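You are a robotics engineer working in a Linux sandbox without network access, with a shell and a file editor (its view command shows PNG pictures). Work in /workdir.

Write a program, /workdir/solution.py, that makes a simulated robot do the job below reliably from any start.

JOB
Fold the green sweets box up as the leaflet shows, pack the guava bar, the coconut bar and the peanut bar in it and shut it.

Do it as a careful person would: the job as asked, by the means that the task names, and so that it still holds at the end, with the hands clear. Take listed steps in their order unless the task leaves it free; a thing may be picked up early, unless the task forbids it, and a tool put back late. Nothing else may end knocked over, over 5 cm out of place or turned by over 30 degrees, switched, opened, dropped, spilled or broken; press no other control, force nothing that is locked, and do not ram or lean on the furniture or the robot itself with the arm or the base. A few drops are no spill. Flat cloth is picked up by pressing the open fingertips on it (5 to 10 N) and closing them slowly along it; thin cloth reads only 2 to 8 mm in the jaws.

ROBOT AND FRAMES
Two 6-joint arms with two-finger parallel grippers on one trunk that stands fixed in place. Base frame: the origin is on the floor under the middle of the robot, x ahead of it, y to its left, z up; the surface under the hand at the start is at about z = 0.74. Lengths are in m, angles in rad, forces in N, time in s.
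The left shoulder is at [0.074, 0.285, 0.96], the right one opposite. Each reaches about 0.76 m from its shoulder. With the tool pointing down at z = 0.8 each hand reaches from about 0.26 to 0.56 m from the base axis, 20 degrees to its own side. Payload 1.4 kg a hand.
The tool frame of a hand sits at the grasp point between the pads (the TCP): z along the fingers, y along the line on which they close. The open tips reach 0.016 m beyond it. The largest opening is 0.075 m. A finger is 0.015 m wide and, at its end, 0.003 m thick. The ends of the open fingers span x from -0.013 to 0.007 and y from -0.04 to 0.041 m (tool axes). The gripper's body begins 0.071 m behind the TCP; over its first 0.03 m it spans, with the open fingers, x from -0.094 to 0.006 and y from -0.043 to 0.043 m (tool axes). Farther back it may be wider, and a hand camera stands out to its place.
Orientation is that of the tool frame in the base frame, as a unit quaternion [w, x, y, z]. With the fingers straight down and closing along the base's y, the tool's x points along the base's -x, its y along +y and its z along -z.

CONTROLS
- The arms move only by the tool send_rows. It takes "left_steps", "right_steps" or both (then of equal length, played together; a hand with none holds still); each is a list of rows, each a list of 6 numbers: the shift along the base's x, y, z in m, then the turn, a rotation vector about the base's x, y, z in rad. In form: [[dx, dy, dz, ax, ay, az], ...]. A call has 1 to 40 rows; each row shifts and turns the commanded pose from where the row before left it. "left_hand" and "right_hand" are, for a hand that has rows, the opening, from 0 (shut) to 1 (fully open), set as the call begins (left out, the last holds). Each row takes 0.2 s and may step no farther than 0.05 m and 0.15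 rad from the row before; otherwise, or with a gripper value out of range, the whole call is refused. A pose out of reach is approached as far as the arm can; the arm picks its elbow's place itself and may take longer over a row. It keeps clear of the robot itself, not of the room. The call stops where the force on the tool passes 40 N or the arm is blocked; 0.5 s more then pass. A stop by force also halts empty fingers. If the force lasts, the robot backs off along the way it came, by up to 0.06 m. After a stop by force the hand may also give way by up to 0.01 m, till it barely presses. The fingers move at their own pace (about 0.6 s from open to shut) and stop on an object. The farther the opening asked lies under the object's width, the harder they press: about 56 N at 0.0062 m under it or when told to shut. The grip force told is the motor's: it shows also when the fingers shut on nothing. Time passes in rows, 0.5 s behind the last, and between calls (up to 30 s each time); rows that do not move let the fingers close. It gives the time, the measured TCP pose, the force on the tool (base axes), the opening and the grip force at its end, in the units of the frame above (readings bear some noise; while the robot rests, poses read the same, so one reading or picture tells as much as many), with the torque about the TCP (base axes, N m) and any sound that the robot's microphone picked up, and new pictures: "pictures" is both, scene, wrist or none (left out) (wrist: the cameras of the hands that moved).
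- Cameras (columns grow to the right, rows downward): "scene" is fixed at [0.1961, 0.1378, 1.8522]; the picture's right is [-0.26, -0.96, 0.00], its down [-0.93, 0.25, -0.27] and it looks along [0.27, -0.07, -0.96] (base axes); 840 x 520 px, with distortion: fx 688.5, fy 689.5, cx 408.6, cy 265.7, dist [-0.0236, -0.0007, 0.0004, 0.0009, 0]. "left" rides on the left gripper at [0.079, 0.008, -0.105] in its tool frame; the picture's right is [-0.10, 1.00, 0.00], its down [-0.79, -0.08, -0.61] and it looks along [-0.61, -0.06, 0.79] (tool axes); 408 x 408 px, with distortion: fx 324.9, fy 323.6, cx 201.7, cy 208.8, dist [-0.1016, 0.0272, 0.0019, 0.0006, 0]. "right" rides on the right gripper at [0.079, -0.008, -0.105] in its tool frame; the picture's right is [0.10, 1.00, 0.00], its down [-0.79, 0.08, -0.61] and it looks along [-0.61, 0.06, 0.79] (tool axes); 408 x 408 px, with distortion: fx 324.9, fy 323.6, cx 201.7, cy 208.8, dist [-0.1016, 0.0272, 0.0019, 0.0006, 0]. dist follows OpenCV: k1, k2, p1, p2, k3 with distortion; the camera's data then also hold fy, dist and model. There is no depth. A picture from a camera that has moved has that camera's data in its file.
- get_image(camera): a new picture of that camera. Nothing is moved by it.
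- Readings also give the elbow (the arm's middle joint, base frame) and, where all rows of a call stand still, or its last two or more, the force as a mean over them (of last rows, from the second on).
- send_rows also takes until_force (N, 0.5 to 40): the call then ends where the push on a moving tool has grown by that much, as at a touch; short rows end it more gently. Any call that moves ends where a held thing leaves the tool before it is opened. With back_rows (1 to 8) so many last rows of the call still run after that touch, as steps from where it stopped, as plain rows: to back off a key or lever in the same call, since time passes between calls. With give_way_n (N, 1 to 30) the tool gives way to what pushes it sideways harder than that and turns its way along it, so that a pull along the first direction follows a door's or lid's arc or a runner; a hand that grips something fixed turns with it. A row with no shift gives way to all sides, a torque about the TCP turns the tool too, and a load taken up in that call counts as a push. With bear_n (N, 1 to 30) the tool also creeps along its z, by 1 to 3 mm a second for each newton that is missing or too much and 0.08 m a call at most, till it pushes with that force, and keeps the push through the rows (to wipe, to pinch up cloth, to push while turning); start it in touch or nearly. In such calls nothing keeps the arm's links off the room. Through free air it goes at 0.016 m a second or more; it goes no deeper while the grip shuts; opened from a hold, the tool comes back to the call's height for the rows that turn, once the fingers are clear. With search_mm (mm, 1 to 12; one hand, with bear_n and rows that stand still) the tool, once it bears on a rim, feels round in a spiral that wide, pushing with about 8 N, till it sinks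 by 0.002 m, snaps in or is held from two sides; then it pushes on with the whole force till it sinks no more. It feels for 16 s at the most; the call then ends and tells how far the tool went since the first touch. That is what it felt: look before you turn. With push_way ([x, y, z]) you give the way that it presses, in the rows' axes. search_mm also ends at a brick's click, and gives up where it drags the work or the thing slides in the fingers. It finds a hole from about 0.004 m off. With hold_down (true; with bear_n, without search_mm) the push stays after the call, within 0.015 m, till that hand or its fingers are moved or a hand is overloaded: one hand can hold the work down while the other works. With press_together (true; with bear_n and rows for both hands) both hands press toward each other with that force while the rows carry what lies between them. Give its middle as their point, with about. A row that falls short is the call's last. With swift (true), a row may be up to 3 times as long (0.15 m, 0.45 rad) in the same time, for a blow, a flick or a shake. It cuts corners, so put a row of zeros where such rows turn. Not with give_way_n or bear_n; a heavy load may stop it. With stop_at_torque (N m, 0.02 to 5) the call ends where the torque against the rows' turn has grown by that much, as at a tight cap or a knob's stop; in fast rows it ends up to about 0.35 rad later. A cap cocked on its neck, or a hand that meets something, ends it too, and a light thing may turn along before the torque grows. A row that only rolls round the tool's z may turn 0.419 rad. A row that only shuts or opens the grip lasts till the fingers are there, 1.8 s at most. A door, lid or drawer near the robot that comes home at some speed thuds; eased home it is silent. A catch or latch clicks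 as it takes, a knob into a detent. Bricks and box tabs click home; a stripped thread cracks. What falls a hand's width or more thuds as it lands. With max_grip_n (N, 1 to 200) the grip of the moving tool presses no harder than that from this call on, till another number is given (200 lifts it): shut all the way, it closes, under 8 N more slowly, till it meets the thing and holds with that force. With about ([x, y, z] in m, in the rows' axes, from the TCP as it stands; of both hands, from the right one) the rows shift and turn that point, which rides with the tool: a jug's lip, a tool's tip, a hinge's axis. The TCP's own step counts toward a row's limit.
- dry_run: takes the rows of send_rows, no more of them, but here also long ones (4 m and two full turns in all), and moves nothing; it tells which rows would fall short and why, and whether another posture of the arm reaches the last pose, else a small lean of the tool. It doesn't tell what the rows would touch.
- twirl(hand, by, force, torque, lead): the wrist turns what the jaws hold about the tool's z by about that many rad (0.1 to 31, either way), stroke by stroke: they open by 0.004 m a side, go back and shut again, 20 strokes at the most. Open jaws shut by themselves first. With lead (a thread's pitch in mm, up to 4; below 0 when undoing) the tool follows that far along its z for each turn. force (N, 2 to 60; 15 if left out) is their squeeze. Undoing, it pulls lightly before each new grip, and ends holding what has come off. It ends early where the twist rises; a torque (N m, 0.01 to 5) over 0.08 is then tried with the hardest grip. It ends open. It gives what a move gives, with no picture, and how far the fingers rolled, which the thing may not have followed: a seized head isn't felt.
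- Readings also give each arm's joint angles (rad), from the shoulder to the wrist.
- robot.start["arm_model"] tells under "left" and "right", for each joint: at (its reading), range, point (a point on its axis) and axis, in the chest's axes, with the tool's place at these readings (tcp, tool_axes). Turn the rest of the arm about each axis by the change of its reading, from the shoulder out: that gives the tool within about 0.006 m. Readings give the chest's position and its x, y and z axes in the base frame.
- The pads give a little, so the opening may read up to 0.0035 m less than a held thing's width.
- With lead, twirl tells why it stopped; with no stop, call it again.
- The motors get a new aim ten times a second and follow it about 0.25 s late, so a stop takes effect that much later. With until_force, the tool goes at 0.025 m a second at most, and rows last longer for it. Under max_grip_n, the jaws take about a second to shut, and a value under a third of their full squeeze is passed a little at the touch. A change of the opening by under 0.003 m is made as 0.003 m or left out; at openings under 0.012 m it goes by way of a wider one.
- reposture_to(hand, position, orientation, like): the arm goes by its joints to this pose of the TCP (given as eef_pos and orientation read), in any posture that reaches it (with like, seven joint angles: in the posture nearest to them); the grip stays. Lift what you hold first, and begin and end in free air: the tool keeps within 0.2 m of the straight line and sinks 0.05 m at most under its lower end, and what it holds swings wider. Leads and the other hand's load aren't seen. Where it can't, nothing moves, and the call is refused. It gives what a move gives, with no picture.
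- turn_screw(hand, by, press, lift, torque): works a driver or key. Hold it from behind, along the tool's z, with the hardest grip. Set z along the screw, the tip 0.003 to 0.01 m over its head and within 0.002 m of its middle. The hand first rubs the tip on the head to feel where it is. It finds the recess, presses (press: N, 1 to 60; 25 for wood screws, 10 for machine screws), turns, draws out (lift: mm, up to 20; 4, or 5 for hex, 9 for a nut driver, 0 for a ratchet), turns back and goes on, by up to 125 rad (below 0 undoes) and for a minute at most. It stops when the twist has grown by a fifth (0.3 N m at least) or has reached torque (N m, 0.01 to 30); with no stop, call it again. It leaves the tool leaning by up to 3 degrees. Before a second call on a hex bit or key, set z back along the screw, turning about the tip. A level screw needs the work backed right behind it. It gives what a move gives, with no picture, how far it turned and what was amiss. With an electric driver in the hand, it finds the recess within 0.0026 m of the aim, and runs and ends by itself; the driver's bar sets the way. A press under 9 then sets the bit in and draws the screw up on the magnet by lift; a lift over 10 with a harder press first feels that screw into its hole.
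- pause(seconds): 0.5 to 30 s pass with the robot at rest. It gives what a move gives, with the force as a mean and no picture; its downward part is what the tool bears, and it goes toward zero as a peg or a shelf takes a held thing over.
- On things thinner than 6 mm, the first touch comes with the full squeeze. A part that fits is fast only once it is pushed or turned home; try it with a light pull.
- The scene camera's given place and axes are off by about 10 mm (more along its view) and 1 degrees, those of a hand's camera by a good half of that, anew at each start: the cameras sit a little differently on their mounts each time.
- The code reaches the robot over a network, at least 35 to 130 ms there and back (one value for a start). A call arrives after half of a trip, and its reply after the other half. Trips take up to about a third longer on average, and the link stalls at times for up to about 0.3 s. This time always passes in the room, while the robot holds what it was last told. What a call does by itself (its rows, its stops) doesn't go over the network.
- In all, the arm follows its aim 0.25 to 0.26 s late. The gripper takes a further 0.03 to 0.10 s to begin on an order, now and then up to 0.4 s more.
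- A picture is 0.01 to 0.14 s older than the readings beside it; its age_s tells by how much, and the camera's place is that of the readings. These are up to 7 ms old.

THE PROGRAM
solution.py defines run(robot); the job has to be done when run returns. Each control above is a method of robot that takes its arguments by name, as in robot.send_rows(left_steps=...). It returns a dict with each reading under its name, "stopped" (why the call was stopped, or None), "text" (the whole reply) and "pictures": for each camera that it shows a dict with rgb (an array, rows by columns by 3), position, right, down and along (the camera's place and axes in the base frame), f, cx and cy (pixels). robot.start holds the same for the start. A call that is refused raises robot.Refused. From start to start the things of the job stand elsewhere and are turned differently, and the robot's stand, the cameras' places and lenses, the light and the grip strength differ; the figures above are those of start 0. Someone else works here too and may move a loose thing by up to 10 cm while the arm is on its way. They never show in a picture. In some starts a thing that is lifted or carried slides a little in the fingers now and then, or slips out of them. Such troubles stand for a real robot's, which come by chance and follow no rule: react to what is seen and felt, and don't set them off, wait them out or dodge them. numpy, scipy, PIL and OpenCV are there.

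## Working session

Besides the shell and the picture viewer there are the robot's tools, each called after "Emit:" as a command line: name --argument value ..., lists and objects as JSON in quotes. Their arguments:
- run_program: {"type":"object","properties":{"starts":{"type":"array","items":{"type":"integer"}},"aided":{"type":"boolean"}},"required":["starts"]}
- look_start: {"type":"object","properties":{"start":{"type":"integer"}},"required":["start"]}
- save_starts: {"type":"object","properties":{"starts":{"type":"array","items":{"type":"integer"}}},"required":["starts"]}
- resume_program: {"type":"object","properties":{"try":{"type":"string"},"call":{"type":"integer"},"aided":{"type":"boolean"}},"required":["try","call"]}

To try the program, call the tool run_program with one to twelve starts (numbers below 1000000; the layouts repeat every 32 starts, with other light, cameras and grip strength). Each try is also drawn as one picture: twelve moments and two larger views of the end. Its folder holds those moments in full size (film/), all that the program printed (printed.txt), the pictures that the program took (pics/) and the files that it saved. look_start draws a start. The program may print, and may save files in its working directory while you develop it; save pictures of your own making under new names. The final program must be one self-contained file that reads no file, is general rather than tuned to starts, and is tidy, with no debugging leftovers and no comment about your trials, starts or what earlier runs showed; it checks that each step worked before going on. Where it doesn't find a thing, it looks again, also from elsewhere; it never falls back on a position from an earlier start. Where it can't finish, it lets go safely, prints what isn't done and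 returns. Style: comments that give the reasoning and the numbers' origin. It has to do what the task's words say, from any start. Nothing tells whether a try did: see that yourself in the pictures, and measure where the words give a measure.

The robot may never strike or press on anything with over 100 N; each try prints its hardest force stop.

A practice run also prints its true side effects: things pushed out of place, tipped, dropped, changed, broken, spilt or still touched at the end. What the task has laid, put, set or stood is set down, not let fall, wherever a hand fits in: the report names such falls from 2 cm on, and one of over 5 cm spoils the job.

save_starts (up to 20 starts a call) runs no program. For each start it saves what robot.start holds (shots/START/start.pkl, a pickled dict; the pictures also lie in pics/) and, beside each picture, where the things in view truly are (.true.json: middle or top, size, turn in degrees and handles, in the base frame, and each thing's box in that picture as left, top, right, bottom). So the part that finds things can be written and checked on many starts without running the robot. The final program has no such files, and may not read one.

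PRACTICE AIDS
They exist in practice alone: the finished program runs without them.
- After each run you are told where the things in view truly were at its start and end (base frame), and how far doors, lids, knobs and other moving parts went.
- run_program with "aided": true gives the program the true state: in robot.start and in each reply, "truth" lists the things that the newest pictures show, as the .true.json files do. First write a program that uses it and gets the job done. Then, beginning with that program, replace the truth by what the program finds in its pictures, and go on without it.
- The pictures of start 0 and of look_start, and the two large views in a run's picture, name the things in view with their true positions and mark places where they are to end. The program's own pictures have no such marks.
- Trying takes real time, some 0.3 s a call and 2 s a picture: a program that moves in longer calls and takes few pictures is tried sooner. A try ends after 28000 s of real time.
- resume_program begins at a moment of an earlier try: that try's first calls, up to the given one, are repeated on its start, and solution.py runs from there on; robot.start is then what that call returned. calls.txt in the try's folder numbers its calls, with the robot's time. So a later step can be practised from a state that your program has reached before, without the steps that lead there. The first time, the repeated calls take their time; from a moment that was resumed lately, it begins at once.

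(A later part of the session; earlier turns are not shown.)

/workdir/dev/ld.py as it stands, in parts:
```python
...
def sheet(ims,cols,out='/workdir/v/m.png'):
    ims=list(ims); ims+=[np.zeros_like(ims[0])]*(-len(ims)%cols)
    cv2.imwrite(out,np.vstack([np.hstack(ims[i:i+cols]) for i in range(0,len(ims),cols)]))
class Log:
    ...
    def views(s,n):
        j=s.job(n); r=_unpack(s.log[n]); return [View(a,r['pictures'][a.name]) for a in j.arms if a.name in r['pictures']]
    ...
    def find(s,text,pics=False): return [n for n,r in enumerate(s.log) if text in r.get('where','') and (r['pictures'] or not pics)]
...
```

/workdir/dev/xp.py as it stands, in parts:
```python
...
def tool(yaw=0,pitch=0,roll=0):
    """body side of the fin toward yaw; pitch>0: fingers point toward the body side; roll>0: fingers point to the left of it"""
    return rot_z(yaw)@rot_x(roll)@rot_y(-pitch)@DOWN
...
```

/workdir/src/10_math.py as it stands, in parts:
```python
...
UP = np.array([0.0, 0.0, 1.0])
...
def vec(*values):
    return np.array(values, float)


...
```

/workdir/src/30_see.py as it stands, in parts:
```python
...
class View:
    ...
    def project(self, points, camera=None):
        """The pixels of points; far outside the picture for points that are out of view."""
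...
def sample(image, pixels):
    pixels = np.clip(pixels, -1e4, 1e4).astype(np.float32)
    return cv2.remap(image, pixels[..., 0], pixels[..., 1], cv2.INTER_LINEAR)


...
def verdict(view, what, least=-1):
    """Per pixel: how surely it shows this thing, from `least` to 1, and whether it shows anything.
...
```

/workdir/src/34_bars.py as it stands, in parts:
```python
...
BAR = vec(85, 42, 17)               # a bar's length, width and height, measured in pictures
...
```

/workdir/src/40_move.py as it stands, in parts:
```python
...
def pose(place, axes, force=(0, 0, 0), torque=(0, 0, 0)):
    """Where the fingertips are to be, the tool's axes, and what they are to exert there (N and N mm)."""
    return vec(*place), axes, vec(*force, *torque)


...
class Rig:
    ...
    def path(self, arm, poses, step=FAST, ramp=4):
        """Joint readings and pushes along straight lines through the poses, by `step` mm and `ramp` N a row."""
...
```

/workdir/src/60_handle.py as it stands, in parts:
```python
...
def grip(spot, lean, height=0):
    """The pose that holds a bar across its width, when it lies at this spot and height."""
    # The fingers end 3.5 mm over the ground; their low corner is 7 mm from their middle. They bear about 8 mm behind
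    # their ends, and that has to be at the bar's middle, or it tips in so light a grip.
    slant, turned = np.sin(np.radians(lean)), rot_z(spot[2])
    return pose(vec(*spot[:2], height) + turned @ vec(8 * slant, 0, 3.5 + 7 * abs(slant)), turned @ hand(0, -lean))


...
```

View /workdir/v/inside.png

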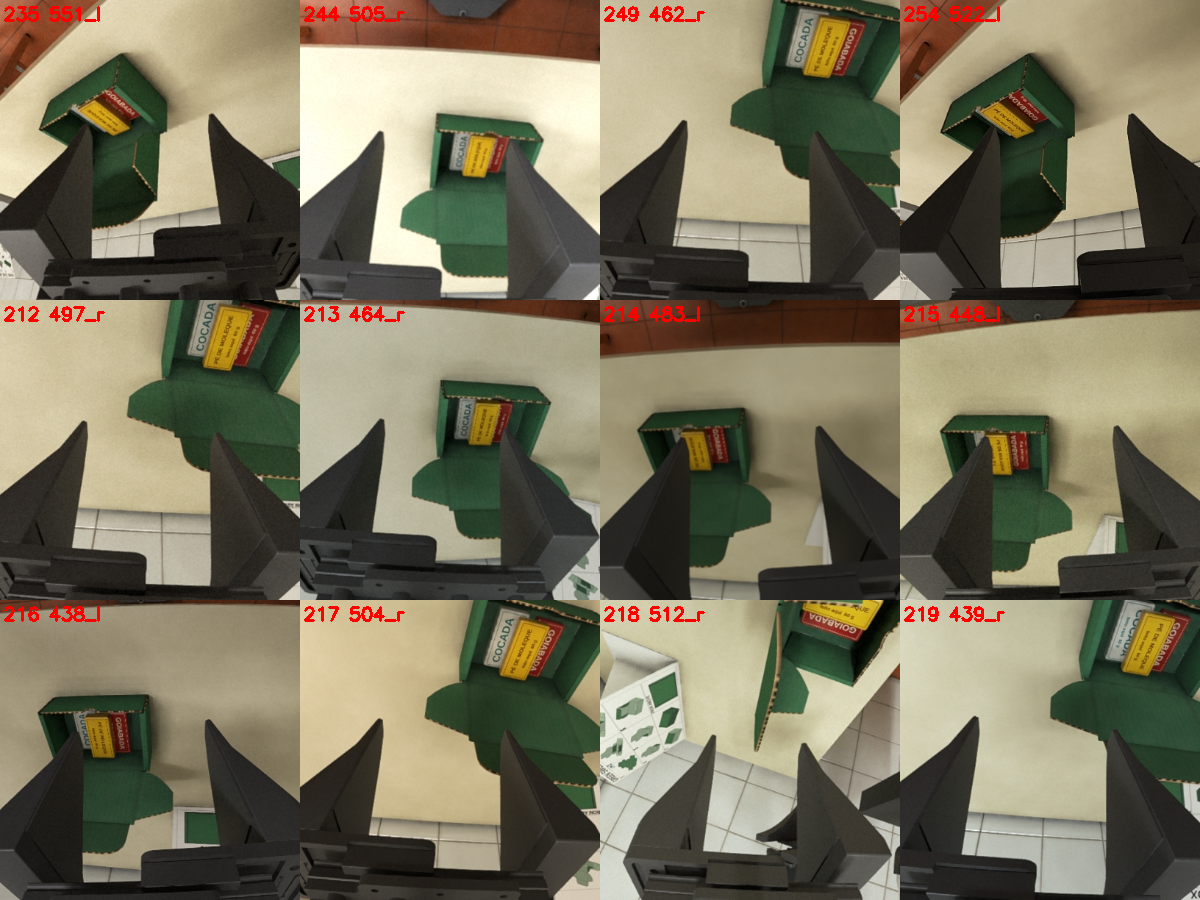

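View /workdir/v/m.png

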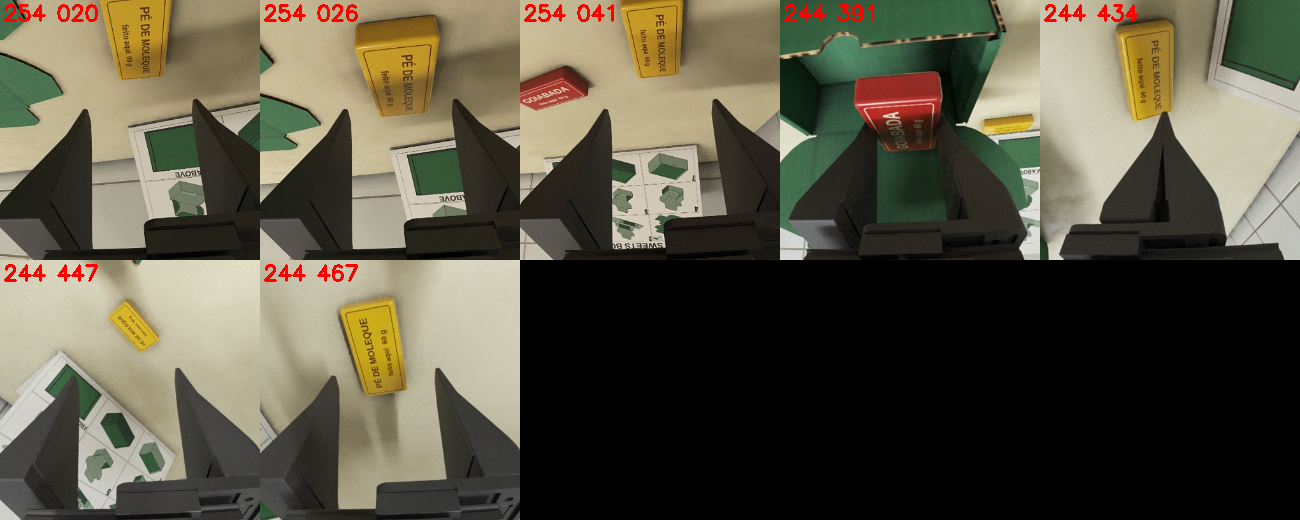

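Emit:
run_program --starts '[224,227,228,229,234,238,242,251]'

```text
start 224: the program ran to its end; ended at 1101 s after 545 calls; force stops 0; side effects: none; picture: runs/092_start224/film.png
truly, at the start (base frame, m): green sweets box middle [0.427, -0.183, 0.741], turned -154.0 degrees; guava bar middle [0.351, 0.144, 0.748], turned 18.0 degrees; green sweets box inside top [0.429, -0.187, 0.743], turned -154.0 degrees; coconut bar middle [0.343, -0.395, 0.748], turned 85.0 degrees; peanut bar middle [0.501, 0.091, 0.748], turned 39.0 degrees; green sweets box right wall top middle [0.293, -0.25, 0.741], turned to 0.0 degrees (shut 90.0, open 0.0); green sweets box right outer wall middle [0.324, -0.234, 0.741], turned to -0.0 degrees (shut 90.0, open 0.0); green sweets box right inner wall middle [0.262, -0.265, 0.741], turned to 0.0 degrees (shut 90.0, open 0.0); green sweets box right back ear middle [0.372, -0.307, 0.741], turned to 0.0 degrees (shut 90.0, open 0.0); green sweets box right front ear middle [0.295, -0.152, 0.741], turned to -0.0 degrees (shut 90.0, open 0.0); green sweets box back wall middle [0.466, -0.262, 0.741], turned to -0.0 degrees (shut 90.0, open 0.0); green sweets box front wall middle [0.388, -0.105, 0.741], turned to 0.0 degrees (shut 90.0, open 0.0); green sweets box right lid wing middle [0.42, -0.382, 0.741], turned to 0.0 degrees (shut 90.0, open 0.0); green sweets box lid middle [0.505, -0.339, 0.741], turned to -0.0 degrees (shut 90.0, open 0.0); green sweets box left front ear middle [0.482, -0.059, 0.741], turned to -0.0 degrees (shut 90.0, open 0.0); green sweets box left outer wall middle [0.53, -0.132, 0.741], turned to -0.0 degrees (shut 90.0, open 0.0)
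truly, at the end (base frame, m): green sweets box left wall top middle [0.415, 0.066, 0.805], turned to 80.4 degrees (shut 90.0, open 0.0); green sweets box right wall top middle [0.416, -0.094, 0.805], turned to 81.3 degrees (shut 90.0, open 0.0); green sweets box left outer wall middle [0.415, 0.07, 0.773], turned to 89.6 degrees (shut 90.0, open 0.0); green sweets box left lid wing middle [0.416, 0.059, 0.779], turned to 89.1 degrees (shut 90.0, open 0.0); green sweets box left inner wall middle [0.415, 0.063, 0.775], turned to 98.8 degrees (shut 90.0, open 0.0); green sweets box right outer wall middle [0.416, -0.097, 0.773], turned to 89.6 degrees (shut 90.0, open 0.0); green sweets box right lid wing middle [0.417, -0.086, 0.779], turned to 89.1 degrees (shut 90.0, open 0.0); green sweets box right inner wall middle [0.416, -0.09, 0.775], turned to 97.9 degrees (shut 90.0, open 0.0); green sweets box lid middle [0.416, -0.014, 0.802], turned to 91.3 degrees (shut 90.0, open 0.0); green sweets box front wall middle [0.359, -0.014, 0.773], turned to 89.3 degrees (shut 90.0, open 0.0); green sweets box tuck flap middle [0.362, -0.014, 0.772], turned to 88.3 degrees (shut 90.0, open 0.0); green sweets box back wall middle [0.471, -0.013, 0.773], turned to 91.1 degrees (shut 90.0, open 0.0)
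truly, parts that move: green sweets box right wall top turns from 90 (shut) to 0 (open) degrees: 0 at the start, 0 to 99.2 on the way, 81.3 at the end; green sweets box right outer wall turns from 90 (shut) to 0 (open) degrees: -0 at the start, -0.1 to 90.5 on the way, 89.6 at the end; green sweets box right inner wall turns from 90 (shut) to 0 (open) degrees: 0 at the start, 0 to 103.1 on the way, 97.9 at the end; green sweets box right back ear turns from 90 (shut) to 0 (open) degrees: 0 at the start, -13.7 to 161.4 on the way, 89.5 at the end; green sweets box right front ear turns from 90 (shut) to 0 (open) degrees: -0 at the start, -34.7 to 172 on the way, 89.5 at the end; green sweets box back wall turns from 90 (shut) to 0 (open) degrees: -0 at the start, -0.1 to 142.7 on the way, 91.1 at the end; green sweets box front wall turns from 90 (shut) to 0 (open) degrees: 0 at the start, 0 to 150 on the way, 89.3 at the end; green sweets box right lid wing turns from 90 (shut) to 0 (open) degrees: 0 at the start, -1.5 to 166.5 on the way, 89.1 at the end
The box is folded, packed and shut.

start 227: the program ran to its end; ended at 1318 s after 613 calls; force stops 0; side effects: none; picture: runs/092_start227/film.png
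truly, at the start (base frame, m): green sweets box middle [0.322, -0.055, 0.741], turned -79.0 degrees; guava bar middle [0.497, 0.176, 0.748], turned -38.0 degrees; green sweets box inside top [0.325, -0.055, 0.743], turned -79.0 degrees; coconut bar middle [0.351, -0.364, 0.748], turned -8.0 degrees; peanut bar middle [0.4, 0.282, 0.748], turned -146.0 degrees; green sweets box right outer wall middle [0.344, -0.168, 0.741], turned to -0.0 degrees (shut 90.0, open 0.0); green sweets box right front ear middle [0.257, -0.175, 0.741], turned to -0.0 degrees (shut 90.0, open 0.0); green sweets box left inner wall middle [0.286, 0.125, 0.741], turned to 0.0 degrees (shut 90.0, open 0.0); green sweets box right wall top middle [0.351, -0.202, 0.741], turned to 0.0 degrees (shut 90.0, open 0.0); green sweets box front wall middle [0.236, -0.072, 0.741], turned to 0.0 degrees (shut 90.0, open 0.0); green sweets box left wall top middle [0.292, 0.092, 0.741], turned to 0.0 degrees (shut 90.0, open 0.0); green sweets box right back ear middle [0.427, -0.141, 0.741], turned to 0.0 degrees (shut 90.0, open 0.0); green sweets box right inner wall middle [0.358, -0.236, 0.741], turned to 0.0 degrees (shut 90.0, open 0.0); green sweets box left back ear middle [0.386, 0.065, 0.741], turned to 0.0 degrees (shut 90.0, open 0.0); green sweets box left outer wall middle [0.299, 0.057, 0.741], turned to -0.0 degrees (shut 90.0, open 0.0); green sweets box back wall middle [0.408, -0.038, 0.741], turned to -0.0 degrees (shut 90.0, open 0.0)
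truly, at the end (base frame, m): guava bar middle [0.407, 0.007, 0.751], turned -2.0 degrees; green sweets box right wall top middle [0.395, -0.099, 0.805], turned to 81.0 degrees (shut 90.0, open 0.0); green sweets box right outer wall middle [0.395, -0.102, 0.773], turned to 89.6 degrees (shut 90.0, open 0.0); green sweets box right inner wall middle [0.395, -0.095, 0.775], turned to 98.3 degrees (shut 90.0, open 0.0); green sweets box left wall top middle [0.402, 0.061, 0.805], turned to 80.6 degrees (shut 90.0, open 0.0); green sweets box left outer wall middle [0.402, 0.064, 0.773], turned to 89.6 degrees (shut 90.0, open 0.0); green sweets box left lid wing middle [0.401, 0.053, 0.789], turned to 90.2 degrees (shut 90.0, open 0.0); green sweets box left inner wall middle [0.402, 0.057, 0.775], turned to 98.6 degrees (shut 90.0, open 0.0); green sweets box lid middle [0.401, -0.019, 0.812], turned to 82.6 degrees (shut 90.0, open 0.0); green sweets box tuck flap middle [0.346, -0.017, 0.791], turned to 96.0 degrees (shut 90.0, open 0.0)
truly, parts that move: green sweets box right outer wall turns from 90 (shut) to 0 (open) degrees: -0 at the start, -0.1 to 90.5 on the way, 89.6 at the end; green sweets box right front ear turns from 90 (shut) to 0 (open) degrees: -0 at the start, -30.7 to 172 on the way, 89.5 at the end; green sweets box left inner wall turns from 90 (shut) to 0 (open) degrees: 0 at the start, -0.1 to 109.3 on the way, 98.6 at the end; green sweets box right wall top turns from 90 (shut) to 0 (open) degrees: 0 at the start, 0 to 99.1 on the way, 81 at the end; green sweets box front wall turns from 90 (shut) to 0 (open) degrees: 0 at the start, 0 to 149.1 on the way, 89.8 at the end; green sweets box left wall top turns from 90 (shut) to 0 (open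) degrees: 0 at the start, 0 to 99.2 on the way, 80.6 at the end; green sweets box right back ear turns from 90 (shut) to 0 (open) degrees: 0 at the start, -18.6 to 161.5 on the way, 89.5 at the end; green sweets box right inner wall turns from 90 (shut) to 0 (open) degrees: 0 at the start, 0 to 111.6 on the way, 98.3 at the end
Stopped: it did not work to shut the lid. Not done: shut the box.

start 228: the program ran to its end; ended at 1097 s after 521 calls; force stops 0; side effects: none; picture: runs/092_start228/film.png
truly, at the start (base frame, m): green sweets box middle [0.328, -0.016, 0.741], turned -141.0 degrees; guava bar middle [0.332, 0.271, 0.748], turned 27.0 degrees; green sweets box inside top [0.331, -0.019, 0.743], turned -141.0 degrees; coconut bar middle [0.363, -0.376, 0.748], turned 83.0 degrees; peanut bar middle [0.575, 0.133, 0.748], turned 167.0 degrees; green sweets box left front ear middle [0.356, 0.117, 0.741], turned to -0.0 degrees (shut 90.0, open 0.0); green sweets box left wall top middle [0.445, 0.077, 0.741], turned to 0.0 degrees (shut 90.0, open 0.0); green sweets box left outer wall middle [0.418, 0.056, 0.741], turned to -0.0 degrees (shut 90.0, open 0.0); green sweets box left inner wall middle [0.472, 0.099, 0.741], turned to 0.0 degrees (shut 90.0, open 0.0); green sweets box front wall middle [0.274, 0.052, 0.741], turned to 0.0 degrees (shut 90.0, open 0.0); green sweets box right outer wall middle [0.239, -0.088, 0.741], turned to -0.0 degrees (shut 90.0, open 0.0); green sweets box right wall top middle [0.211, -0.11, 0.741], turned to -0.0 degrees (shut 90.0, open 0.0); green sweets box right back ear middle [0.301, -0.149, 0.741], turned to 0.0 degrees (shut 90.0, open 0.0); green sweets box right inner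 wall middle [0.185, -0.131, 0.741], turned to -0.0 degrees (shut 90.0, open 0.0); green sweets box right front ear middle [0.192, -0.014, 0.741], turned to -0.0 degrees (shut 90.0, open 0.0); green sweets box back wall middle [0.384, -0.085, 0.741], turned to -0.0 degrees (shut 90.0, open 0.0)
truly, at the end (base frame, m): green sweets box right wall top middle [0.409, -0.102, 0.805], turned to 81.5 degrees (shut 90.0, open 0.0); green sweets box left wall top middle [0.416, 0.058, 0.805], turned to 80.5 degrees (shut 90.0, open 0.0); green sweets box right outer wall middle [0.409, -0.105, 0.773], turned to 89.6 degrees (shut 90.0, open 0.0); green sweets box right lid wing middle [0.41, -0.094, 0.779], turned to 89.2 degrees (shut 90.0, open 0.0); green sweets box left outer wall middle [0.416, 0.061, 0.773], turned to 89.6 degrees (shut 90.0, open 0.0); green sweets box right inner wall middle [0.409, -0.098, 0.775], turned to 97.8 degrees (shut 90.0, open 0.0); green sweets box left lid wing middle [0.417, 0.05, 0.779], turned to 89.1 degrees (shut 90.0, open 0.0); green sweets box left inner wall middle [0.416, 0.054, 0.775], turned to 98.7 degrees (shut 90.0, open 0.0); green sweets box lid middle [0.413, -0.022, 0.802], turned to 91.2 degrees (shut 90.0, open 0.0); green sweets box front wall middle [0.356, -0.019, 0.773], turned to 89.2 degrees (shut 90.0, open 0.0); green sweets box tuck flap middle [0.359, -0.019, 0.772], turned to 88.4 degrees (shut 90.0, open 0.0); green sweets box back wall middle [0.468, -0.025, 0.773], turned to 91.2 degrees (shut 90.0, open 0.0)
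truly, parts that move: green sweets box left front ear turns from 90 (shut) to 0 (open) degrees: -0 at the start, -32.4 to 169.8 on the way, 89.5 at the end; green sweets box left wall top turns from 90 (shut) to 0 (open) degrees: 0 at the start, 0 to 99.1 on the way, 80.5 at the end; green sweets box left outer wall turns from 90 (shut) to 0 (open) degrees: -0 at the start, -0.1 to 90.4 on the way, 89.6 at the end; green sweets box left inner wall turns from 90 (shut) to 0 (open) degrees: 0 at the start, -0.1 to 111.2 on the way, 98.7 at the end; green sweets box front wall turns from 90 (shut) to 0 (open) degrees: 0 at the start, 0 to 149.5 on the way, 89.2 at the end; green sweets box right outer wall turns from 90 (shut) to 0 (open) degrees: -0 at the start, -9.7 to 90.4 on the way, 89.6 at the end; green sweets box right wall top turns from 90 (shut) to 0 (open) degrees: -0 at the start, -0.1 to 99.1 on the way, 81.5 at the end; green sweets box right back ear turns from 90 (shut) to 0 (open) degrees: 0 at the start, -21.7 to 156.9 on the way, 89.5 at the end
The box is folded, packed and shut.

start 229: the program ran to its end; ended at 1028 s after 497 calls; force stops 0; side effects: none; picture: runs/092_start229/film.png
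truly, at the start (base frame, m): green sweets box middle [0.46, -0.021, 0.741], turned -104.0 degrees; guava bar middle [0.353, 0.367, 0.748], turned 133.0 degrees; green sweets box inside top [0.464, -0.022, 0.743], turned -104.0 degrees; coconut bar middle [0.392, -0.351, 0.748], turned 106.0 degrees; peanut bar middle [0.587, 0.345, 0.748], turned -29.0 degrees; green sweets box right front ear middle [0.35, -0.102, 0.741], turned to -0.0 degrees (shut 90.0, open 0.0); green sweets box left front ear middle [0.401, 0.102, 0.741], turned to -0.0 degrees (shut 90.0, open 0.0); green sweets box right outer wall middle [0.432, -0.132, 0.741], turned to -0.0 degrees (shut 90.0, open 0.0); green sweets box right wall top middle [0.424, -0.166, 0.741], turned to 0.0 degrees (shut 90.0, open 0.0); green sweets box front wall middle [0.375, 0.001, 0.741], turned to 0.0 degrees (shut 90.0, open 0.0); green sweets box right inner wall middle [0.415, -0.199, 0.741], turned to 0.0 degrees (shut 90.0, open 0.0); green sweets box left wall top middle [0.496, 0.125, 0.741], turned to 0.0 degrees (shut 90.0, open 0.0); green sweets box left inner wall middle [0.505, 0.158, 0.741], turned to 0.0 degrees (shut 90.0, open 0.0); green sweets box left outer wall middle [0.488, 0.091, 0.741], turned to -0.0 degrees (shut 90.0, open 0.0); green sweets box right back ear middle [0.519, -0.144, 0.741], turned to 0.0 degrees (shut 90.0, open 0.0); green sweets box back wall middle [0.546, -0.042, 0.741], turned to -0.0 degrees (shut 90.0, open 0.0)
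truly, at the end (base frame, m): green sweets box left wall top middle [0.412, 0.063, 0.805], turned to 80.7 degrees (shut 90.0, open 0.0); green sweets box right wall top middle [0.408, -0.097, 0.805], turned to 80.7 degrees (shut 90.0, open 0.0); green sweets box left outer wall middle [0.412, 0.066, 0.773], turned to 89.6 degrees (shut 90.0, open 0.0); green sweets box right outer wall middle [0.408, -0.101, 0.773], turned to 89.6 degrees (shut 90.0, open 0.0); green sweets box left lid wing middle [0.412, 0.055, 0.779], turned to 90.5 degrees (shut 90.0, open 0.0); green sweets box left inner wall middle [0.412, 0.059, 0.775], turned to 98.6 degrees (shut 90.0, open 0.0); green sweets box right lid wing middle [0.409, -0.089, 0.779], turned to 89.1 degrees (shut 90.0, open 0.0); green sweets box right inner wall middle [0.408, -0.093, 0.775], turned to 98.5 degrees (shut 90.0, open 0.0); green sweets box lid middle [0.41, -0.017, 0.802], turned to 91.3 degrees (shut 90.0, open 0.0); green sweets box front wall middle [0.353, -0.016, 0.773], turned to 89.3 degrees (shut 90.0, open 0.0); green sweets box tuck flap middle [0.356, -0.016, 0.772], turned to 88.3 degrees (shut 90.0, open 0.0); green sweets box back wall middle [0.466, -0.018, 0.773], turned to 91.1 degrees (shut 90.0, open 0.0)
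truly, parts that move: green sweets box right front ear turns from 90 (shut) to 0 (open) degrees: -0 at the start, -58.2 to 172 on the way, 89.5 at the end; green sweets box left front ear turns from 90 (shut) to 0 (open) degrees: -0 at the start, -58.2 to 172 on the way, 89.5 at the end; green sweets box right outer wall turns from 90 (shut) to 0 (open) degrees: -0 at the start, -0.1 to 90.4 on the way, 89.6 at the end; green sweets box right wall top turns from 90 (shut) to 0 (open) degrees: 0 at the start, 0 to 99.1 on the way, 80.7 at the end; green sweets box front wall turns from 90 (shut) to 0 (open) degrees: 0 at the start, 0 to 156.6 on the way, 89.3 at the end; green sweets box right inner wall turns from 90 (shut) to 0 (open) degrees: 0 at the start, 0 to 108.8 on the way, 98.5 at the end; green sweets box left wall top turns from 90 (shut) to 0 (open) degrees: 0 at the start, 0 to 99.3 on the way, 80.7 at the end; green sweets box left inner wall turns from 90 (shut) to 0 (open) degrees: 0 at the start, 0 to 107.7 on the way, 98.6 at the end
The box is folded, packed and shut.

start 234: the program ran to its end; ended at 1029 s after 487 calls; force stops 0; side effects: none; picture: runs/092_start234/film.png
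truly, at the start (base frame, m): green sweets box middle [0.439, -0.082, 0.741], turned -175.0 degrees; guava bar middle [0.326, 0.276, 0.748], turned 139.0 degrees; green sweets box inside top [0.439, -0.086, 0.743], turned -175.0 degrees; coconut bar middle [0.326, -0.363, 0.748], turned -125.0 degrees; peanut bar middle [0.458, 0.11, 0.748], turned 64.0 degrees; green sweets box right back ear middle [0.341, -0.177, 0.741], turned to 0.0 degrees (shut 90.0, open 0.0); green sweets box right outer wall middle [0.324, -0.092, 0.741], turned to -0.0 degrees (shut 90.0, open 0.0); green sweets box right lid wing middle [0.358, -0.264, 0.741], turned to 0.0 degrees (shut 90.0, open 0.0); green sweets box back wall middle [0.446, -0.17, 0.741], turned to -0.0 degrees (shut 90.0, open 0.0); green sweets box right wall top middle [0.29, -0.095, 0.741], turned to -0.0 degrees (shut 90.0, open 0.0); green sweets box right inner wall middle [0.255, -0.098, 0.741], turned to -0.0 degrees (shut 90.0, open 0.0); green sweets box lid middle [0.453, -0.256, 0.741], turned to -0.0 degrees (shut 90.0, open 0.0); green sweets box right front ear middle [0.327, -0.005, 0.741], turned to -0.0 degrees (shut 90.0, open 0.0); green sweets box front wall middle [0.432, 0.005, 0.741], turned to 0.0 degrees (shut 90.0, open 0.0); green sweets box tuck flap middle [0.46, -0.339, 0.741], turned to -0.0 degrees (shut 90.0, open 0.0); green sweets box left back ear middle [0.551, -0.16, 0.741], turned to 0.0 degrees (shut 90.0, open 0.0)
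truly, at the end (base frame, m): green sweets box right wall top middle [0.401, -0.1, 0.805], turned to 81.0 degrees (shut 90.0, open 0.0); green sweets box left wall top middle [0.406, 0.06, 0.805], turned to 80.8 degrees (shut 90.0, open 0.0); green sweets box right outer wall middle [0.401, -0.104, 0.773], turned to 89.6 degrees (shut 90.0, open 0.0); green sweets box right lid wing middle [0.402, -0.093, 0.779], turned to 89.1 degrees (shut 90.0, open 0.0); green sweets box right inner wall middle [0.401, -0.097, 0.775], turned to 98.3 degrees (shut 90.0, open 0.0); green sweets box left outer wall middle [0.406, 0.063, 0.773], turned to 89.6 degrees (shut 90.0, open 0.0); green sweets box left lid wing middle [0.407, 0.052, 0.779], turned to 89.1 degrees (shut 90.0, open 0.0); green sweets box left inner wall middle [0.406, 0.056, 0.775], turned to 98.5 degrees (shut 90.0, open 0.0); green sweets box lid middle [0.404, -0.02, 0.802], turned to 91.2 degrees (shut 90.0, open 0.0); green sweets box front wall middle [0.346, -0.018, 0.773], turned to 89.2 degrees (shut 90.0, open 0.0); green sweets box tuck flap middle [0.349, -0.019, 0.772], turned to 88.4 degrees (shut 90.0, open 0.0); green sweets box back wall middle [0.459, -0.022, 0.773], turned to 91.2 degrees (shut 90.0, open 0.0)
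truly, parts that move: green sweets box right back ear turns from 90 (shut) to 0 (open) degrees: 0 at the start, -19 to 160.7 on the way, 89.5 at the end; green sweets box right outer wall turns from 90 (shut) to 0 (open) degrees: -0 at the start, -0.1 to 90.4 on the way, 89.6 at the end; green sweets box right lid wing turns from 90 (shut) to 0 (open) degrees: 0 at the start, -1.4 to 166.2 on the way, 89.1 at the end; green sweets box back wall turns from 90 (shut) to 0 (open) degrees: -0 at the start, -0.2 to 144.9 on the way, 91.2 at the end; green sweets box right wall top turns from 90 (shut) to 0 (open) degrees: -0 at the start, -0.1 to 99.1 on the way, 81 at the end; green sweets box right inner wall turns from 90 (shut) to 0 (open) degrees: -0 at the start, -0 to 111.2 on the way, 98.3 at the end; green sweets box lid turns from 90 (shut) to 0 (open) degrees: -0 at the start, -12.4 to 91.2 on the way, 91.2 at the end; green sweets box right front ear turns from 90 (shut) to 0 (open) degrees: -0 at the start, -33 to 172 on the way, 89.5 at the end
The box is folded, packed and shut.

start 238: the program ran to its end; ended at 1086 s after 536 calls; force stops 0; side effects: none; picture: runs/092_start238/film.png
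truly, at the start (base frame, m): green sweets box middle [0.419, -0.032, 0.741], turned -101.0 degrees; guava bar middle [0.322, 0.165, 0.748], turned -11.0 degrees; green sweets box inside top [0.422, -0.033, 0.743], turned -101.0 degrees; coconut bar middle [0.444, -0.407, 0.748], turned 122.0 degrees; peanut bar middle [0.597, 0.099, 0.748], turned -7.0 degrees; green sweets box right front ear middle [0.314, -0.12, 0.741], turned to -0.0 degrees (shut 90.0, open 0.0); green sweets box left front ear middle [0.353, 0.087, 0.741], turned to -0.0 degrees (shut 90.0, open 0.0); green sweets box right outer wall middle [0.397, -0.146, 0.741], turned to -0.0 degrees (shut 90.0, open 0.0); green sweets box right wall top middle [0.391, -0.18, 0.741], turned to 0.0 degrees (shut 90.0, open 0.0); green sweets box front wall middle [0.332, -0.016, 0.741], turned to 0.0 degrees (shut 90.0, open 0.0); green sweets box right inner wall middle [0.385, -0.213, 0.741], turned to 0.0 degrees (shut 90.0, open 0.0); green sweets box left outer wall middle [0.44, 0.081, 0.741], turned to -0.0 degrees (shut 90.0, open 0.0); green sweets box left wall top middle [0.446, 0.115, 0.741], turned to 0.0 degrees (shut 90.0, open 0.0); green sweets box left inner wall middle [0.452, 0.149, 0.741], turned to 0.0 degrees (shut 90.0, open 0.0); green sweets box right back ear middle [0.484, -0.152, 0.741], turned to 0.0 degrees (shut 90.0, open 0.0); green sweets box left back ear middle [0.523, 0.055, 0.741], turned to 0.0 degrees (shut 90.0, open 0.0)
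truly, at the end (base frame, m): green sweets box right wall top middle [0.412, -0.091, 0.805], turned to 80.8 degrees (shut 90.0, open 0.0); green sweets box left wall top middle [0.417, 0.069, 0.805], turned to 79.9 degrees (shut 90.0, open 0.0); green sweets box right outer wall middle [0.412, -0.095, 0.773], turned to 89.6 degrees (shut 90.0, open 0.0); green sweets box right lid wing middle [0.413, -0.084, 0.779], turned to 89.4 degrees (shut 90.0, open 0.0); green sweets box right inner wall middle [0.412, -0.088, 0.775], turned to 98.5 degrees (shut 90.0, open 0.0); green sweets box left outer wall middle [0.417, 0.072, 0.773], turned to 89.6 degrees (shut 90.0, open 0.0); green sweets box left lid wing middle [0.418, 0.061, 0.779], turned to 89.1 degrees (shut 90.0, open 0.0); green sweets box left inner wall middle [0.417, 0.065, 0.775], turned to 99.4 degrees (shut 90.0, open 0.0); green sweets box lid middle [0.415, -0.011, 0.802], turned to 91.3 degrees (shut 90.0, open 0.0); green sweets box front wall middle [0.358, -0.01, 0.773], turned to 89.3 degrees (shut 90.0, open 0.0); green sweets box tuck flap middle [0.361, -0.01, 0.772], turned to 88.3 degrees (shut 90.0, open 0.0); green sweets box back wall middle [0.47, -0.013, 0.773], turned to 91.1 degrees (shut 90.0, open 0.0)
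truly, parts that move: green sweets box right front ear turns from 90 (shut) to 0 (open) degrees: -0 at the start, -35.7 to 172 on the way, 89.6 at the end; green sweets box left front ear turns from 90 (shut) to 0 (open) degrees: -0 at the start, -35.7 to 172 on the way, 89.6 at the end; green sweets box right outer wall turns from 90 (shut) to 0 (open) degrees: -0 at the start, -0.1 to 90.4 on the way, 89.6 at the end; green sweets box right wall top turns from 90 (shut) to 0 (open) degrees: 0 at the start, -0.1 to 98.9 on the way, 80.8 at the end; green sweets box front wall turns from 90 (shut) to 0 (open) degrees: 0 at the start, 0 to 150.3 on the way, 89.3 at the end; green sweets box right inner wall turns from 90 (shut) to 0 (open) degrees: 0 at the start, -0.1 to 111.8 on the way, 98.5 at the end; green sweets box left outer wall turns from 90 (shut) to 0 (open) degrees: -0 at the start, -0.1 to 90.4 on the way, 89.6 at the end; green sweets box left wall top turns from 90 (shut) to 0 (open) degrees: 0 at the start, -0.1 to 99.3 on the way, 79.9 at the end
The box is folded, packed and shut.

start 242: the program ran to its end; ended at 1049 s after 509 calls; force stops 0; side effects: none; picture: runs/092_start242/film.png
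truly, at the start (base frame, m): green sweets box middle [0.484, 0.058, 0.741], turned -156.0 degrees; guava bar middle [0.495, 0.383, 0.748], turned -170.0 degrees; green sweets box inside top [0.486, 0.054, 0.743], turned -156.0 degrees; coconut bar middle [0.433, -0.299, 0.748], turned -72.0 degrees; peanut bar middle [0.459, 0.253, 0.748], turned -132.0 degrees; green sweets box right inner wall middle [0.316, -0.018, 0.741], turned to 0.0 degrees (shut 90.0, open 0.0); green sweets box right wall top middle [0.348, -0.004, 0.741], turned to 0.0 degrees (shut 90.0, open 0.0); green sweets box right outer wall middle [0.379, 0.01, 0.741], turned to -0.0 degrees (shut 90.0, open 0.0); green sweets box right back ear middle [0.424, -0.065, 0.741], turned to 0.0 degrees (shut 90.0, open 0.0); green sweets box right front ear middle [0.353, 0.093, 0.741], turned to -0.0 degrees (shut 90.0, open 0.0); green sweets box right lid wing middle [0.469, -0.141, 0.741], turned to 0.0 degrees (shut 90.0, open 0.0); green sweets box front wall middle [0.448, 0.137, 0.741], turned to 0.0 degrees (shut 90.0, open 0.0); green sweets box back wall middle [0.52, -0.023, 0.741], turned to -0.0 degrees (shut 90.0, open 0.0); green sweets box lid middle [0.556, -0.101, 0.741], turned to -0.0 degrees (shut 90.0, open 0.0); green sweets box left front ear middle [0.544, 0.18, 0.741], turned to -0.0 degrees (shut 90.0, open 0.0); green sweets box tuck flap middle [0.59, -0.177, 0.741], turned to -0.0 degrees (shut 90.0, open 0.0)
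truly, at the end (base frame, m): green sweets box right wall top middle [0.419, -0.07, 0.805], turned to 80.6 degrees (shut 90.0, open 0.0); green sweets box left wall top middle [0.418, 0.091, 0.805], turned to 81.5 degrees (shut 90.0, open 0.0); green sweets box right outer wall middle [0.419, -0.073, 0.773], turned to 89.6 degrees (shut 90.0, open 0.0); green sweets box left outer wall middle [0.417, 0.094, 0.773], turned to 89.6 degrees (shut 90.0, open 0.0); green sweets box right lid wing middle [0.42, -0.062, 0.779], turned to 89.1 degrees (shut 90.0, open 0.0); green sweets box left lid wing middle [0.419, 0.083, 0.779], turned to 89.1 degrees (shut 90.0, open 0.0); green sweets box right inner wall middle [0.419, -0.066, 0.775], turned to 98.7 degrees (shut 90.0, open 0.0); green sweets box left inner wall middle [0.418, 0.087, 0.775], turned to 97.8 degrees (shut 90.0, open 0.0); green sweets box lid middle [0.419, 0.01, 0.802], turned to 91.2 degrees (shut 90.0, open 0.0); green sweets box front wall middle [0.362, 0.01, 0.773], turned to 89.2 degrees (shut 90.0, open 0.0); green sweets box tuck flap middle [0.365, 0.01, 0.772], turned to 88.3 degrees (shut 90.0, open 0.0); green sweets box back wall middle [0.474, 0.011, 0.773], turned to 91.2 degrees (shut 90.0, open 0.0)
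truly, parts that move: green sweets box right inner wall turns from 90 (shut) to 0 (open) degrees: 0 at the start, 0 to 111.4 on the way, 98.7 at the end; green sweets box right wall top turns from 90 (shut) to 0 (open) degrees: 0 at the start, 0 to 99.3 on the way, 80.6 at the end; green sweets box right outer wall turns from 90 (shut) to 0 (open) degrees: -0 at the start, -0.1 to 90.4 on the way, 89.6 at the end; green sweets box right back ear turns from 90 (shut) to 0 (open) degrees: 0 at the start, -15 to 161.6 on the way, 89.5 at the end; green sweets box right front ear turns from 90 (shut) to 0 (open) degrees: -0 at the start, -35.6 to 172 on the way, 89.5 at the end; green sweets box right lid wing turns from 90 (shut) to 0 (open) degrees: 0 at the start, -1.4 to 167 on the way, 89.1 at the end; green sweets box front wall turns from 90 (shut) to 0 (open) degrees: 0 at the start, 0 to 150.1 on the way, 89.2 at the end; green sweets box back wall turns from 90 (shut) to 0 (open) degrees: -0 at the start, -0.1 to 143.4 on the way, 91.2 at the end
The box is folded, packed and shut.

start 251: the program ran to its end; ended at 1099 s after 528 calls; force stops 0; side effects: none; picture: runs/092_start251/film.png
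truly, at the start (base frame, m): green sweets box middle [0.48, -0.034, 0.741], turned 164.0 degrees; guava bar middle [0.42, 0.273, 0.748], turned 74.0 degrees; green sweets box inside top [0.479, -0.038, 0.743], turned 164.0 degrees; coconut bar middle [0.414, -0.363, 0.748], turned -17.0 degrees; peanut bar middle [0.594, 0.249, 0.748], turned 51.0 degrees; green sweets box right lid wing middle [0.34, -0.177, 0.741], turned to 0.0 degrees (shut 90.0, open 0.0); green sweets box lid middle [0.432, -0.202, 0.741], turned to -0.0 degrees (shut 90.0, open 0.0); green sweets box right back ear middle [0.355, -0.089, 0.741], turned to 0.0 degrees (shut 90.0, open 0.0); green sweets box back wall middle [0.456, -0.119, 0.741], turned to -0.0 degrees (shut 90.0, open 0.0); green sweets box tuck flap middle [0.41, -0.282, 0.741], turned to -0.0 degrees (shut 90.0, open 0.0); green sweets box right outer wall middle [0.369, -0.003, 0.741], turned to -0.0 degrees (shut 90.0, open 0.0); green sweets box right front ear middle [0.402, 0.078, 0.741], turned to -0.0 degrees (shut 90.0, open 0.0); green sweets box left lid wing middle [0.524, -0.229, 0.741], turned to 0.0 degrees (shut 90.0, open 0.0); green sweets box right inner wall middle [0.303, 0.016, 0.741], turned to -0.0 degrees (shut 90.0, open 0.0); green sweets box right wall top middle [0.335, 0.006, 0.741], turned to -0.0 degrees (shut 90.0, open 0.0); green sweets box left back ear middle [0.557, -0.146, 0.741], turned to 0.0 degrees (shut 90.0, open 0.0)
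truly, at the end (base frame, m): green sweets box right wall top middle [0.411, -0.097, 0.805], turned to 81.2 degrees (shut 90.0, open 0.0); green sweets box left wall top middle [0.418, 0.063, 0.805], turned to 80.7 degrees (shut 90.0, open 0.0); green sweets box right outer wall middle [0.411, -0.101, 0.773], turned to 89.6 degrees (shut 90.0, open 0.0); green sweets box right lid wing middle [0.413, -0.089, 0.779], turned to 89.1 degrees (shut 90.0, open 0.0); green sweets box right inner wall middle [0.412, -0.093, 0.775], turned to 98.1 degrees (shut 90.0, open 0.0); green sweets box left outer wall middle [0.418, 0.066, 0.773], turned to 89.6 degrees (shut 90.0, open 0.0); green sweets box left lid wing middle [0.418, 0.055, 0.779], turned to 89.1 degrees (shut 90.0, open 0.0); green sweets box left inner wall middle [0.417, 0.059, 0.775], turned to 98.5 degrees (shut 90.0, open 0.0); green sweets box lid middle [0.415, -0.017, 0.802], turned to 91.3 degrees (shut 90.0, open 0.0); green sweets box front wall middle [0.358, -0.015, 0.773], turned to 89.3 degrees (shut 90.0, open 0.0); green sweets box tuck flap middle [0.361, -0.015, 0.772], turned to 88.3 degrees (shut 90.0, open 0.0); green sweets box back wall middle [0.47, -0.019, 0.773], turned to 91.1 degrees (shut 90.0, open 0.0)
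truly, parts that move: green sweets box right lid wing turns from 90 (shut) to 0 (open) degrees: 0 at the start, -1.5 to 167 on the way, 89.1 at the end; green sweets box lid turns from 90 (shut) to 0 (open) degrees: -0 at the start, -13.6 to 91.3 on the way, 91.3 at the end; green sweets box right back ear turns from 90 (shut) to 0 (open) degrees: 0 at the start, -19 to 161.7 on the way, 89.5 at the end; green sweets box back wall turns from 90 (shut) to 0 (open) degrees: -0 at the start, -0.2 to 144.9 on the way, 91.1 at the end; green sweets box tuck flap turns from 90 (shut) to 0 (open) degrees: -0 at the start, -0 to 133.5 on the way, 88.3 at the end; green sweets box right outer wall turns from 90 (shut) to 0 (open) degrees: -0 at the start, -1.2 to 90.5 on the way, 89.6 at the end; green sweets box right front ear turns from 90 (shut) to 0 (open) degrees: -0 at the start, -41.5 to 172 on the way, 89.5 at the end; green sweets box left lid wing turns from 90 (shut) to 0 (open) degrees: 0 at the start, 0 to 165.7 on the way, 89.1 at the end
Trouble on the way to pack the peanut bar: the peanut bar is not where it was.
The box is folded, packed and shut.
```

```bash
cd /workdir; dev/x <<'E'
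d='runs/092_start227/pics/'
fs=[f for f in sorted(os.listdir(d)) if f.endswith('.png') and int(f[:3])>375]
print(' '.join(f[:5] for f in fs))
ims=[]
for f in fs:
    j=json.load(open(d+f.replace('png','json'))); p=np.array(j['position'])*1000
    single=not os.path.exists(d+(f.replace('left','right') if 'left' in f else f.replace('right','left')))
    if int(f[:3])<500 and ((single and abs(p[1]+20)<70) or (not single and abs(p[1]+20)<200 and p[0]>230 and p[2]>1090)):
        im=cv2.resize(cv2.imread(d+f),(340,340)); cv2.putText(im,f[:5],(3,20),0,.7,(0,0,255),2); ims.append(im)
print(len(ims)); sheet(ims[:16],4)
E
```

```text
379_l 390_l 390_r 392_l 392_r 393_l 393_r 394_l 394_r 395_l 395_r 397_r 402_r 409_r 420_l 420_r 422_l 422_r 423_l 423_r 424_l 424_r 425_l 425_r 427_l 431_l 438_l 449_l 449_r 451_l 451_r 452_l 452_r 453_l 453_r 454_l 454_r 456_l 467_l 467_r 481_l 481_r 483_r 495_l 495_r 509_l 509_r 511_r 528_l 528_r 530_l 537_r 568_l 568_r 570_l 585_l 585_r 587_l 602_l 602_r 604_l 616_l 616_r 619_l 632_l 632_r 634_l 649_l 649_r 652_l 664_l 664_r
9
```

View /workdir/v/m.png

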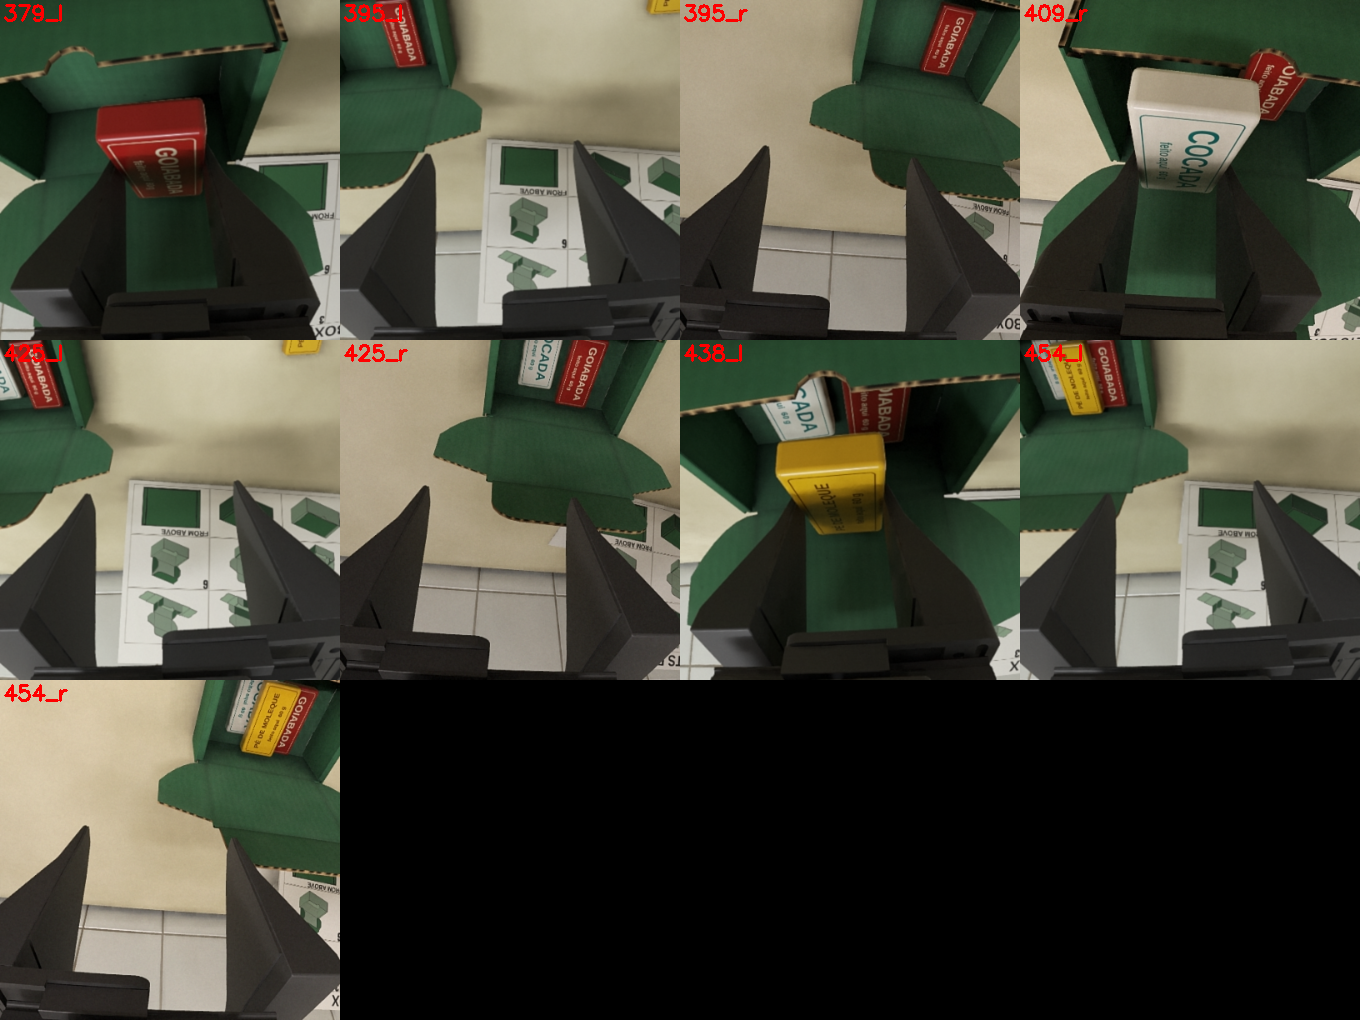

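View /workdir/runs/092_start227/film.png

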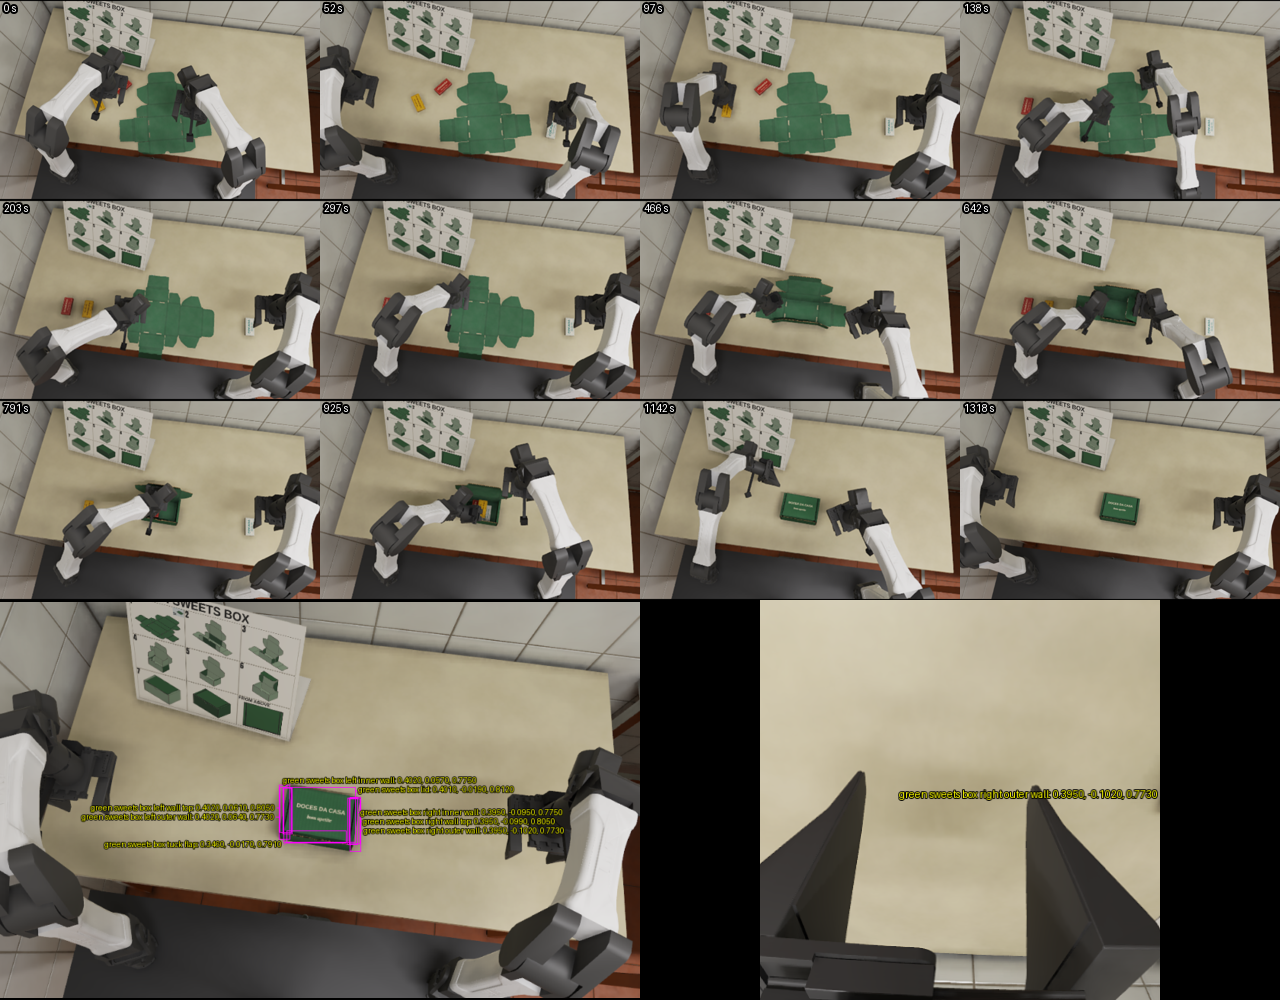

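```bash
cd /workdir; dev/e <<'E'
rep('''def pack(job, name):''','''def slid_by(view, name, lean):
    """How far a held bar has slid toward the camera: its wrapper's colour ends at the foot of its near end."""
    (place, tool), (gripped, turned, _) = view.arm.pose(view.q), grip(np.zeros(3), lean)
    slides = np.arange(-20, 31)
    foot = vec(-1, 0, 0) * (BAR[0] / 2 + slides)[:, None, None] + vec(0, 1, 0) * np.arange(-12, 13, 4)[:, None]
    votes = sample(verdict(view, name), view.project((foot - gripped) @ turned @ tool.T + place))
    return slides[np.minimum(votes.prod(2), 1).sum(1).cumsum().argmax()]


def pack(job, name):''')
E
timeout 200 dev/x <<'E'
ims=[]
for d in sorted(glob.glob('runs/08[124]_start*/log.pkl')+glob.glob('runs/079_start*/log.pkl'))[::-1][:20]:
    run=d.split('/')[1]; L=Log(run); out=[]
    for n in L.find('pack:',True):
        if not L.log[n]['where'].startswith('pack:'): continue
        v=L.views(n)[0]; name=v.arm.carries
        if not name: continue
        s=slid_by(v,name,32); t=[t for t in L.log[n].get('truth',[]) if t['name']==name+' bar']; tr=None
        if t:
            c=vec(*t[0]['centre'])*1000; p,ax=v.arm.pose(); g=grip(np.zeros(3),32); tr=round(-((c-UP*740-p)@ax@g[1].T+g[0])[0])
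        out.append(f'{name[0]} {s} ({tr})')
    print(run,*out,sep=' | ',flush=True)
E
```

```text
084_start210 | g -8 (-12) | c -11 (6) | p -7 (-10)
084_start202 | g 0 (0) | c -20 (1) | p -5 (-2)
082_start89 | g -3 (18) | c -20 (18) | p -5 (15)
082_start157 | g 0 (10) | c -20 (8) | p -5 (5)
082_start153 | g -2 (19) | c -20 (16) | p 1 (21)
082_start150 | g -7 (2) | c -20 (6) | p 5 (2)
082_start147 | g -2 (6) | c -20 (6) | p -3 (4)
082_start144 | g -2 (7) | c -20 (9) | p -4 (6)
081_start89
081_start144
081_start142
081_start140
081_start138
081_start137
081_start135
081_start134
081_start133
081_start132
081_start131
081_start130
```

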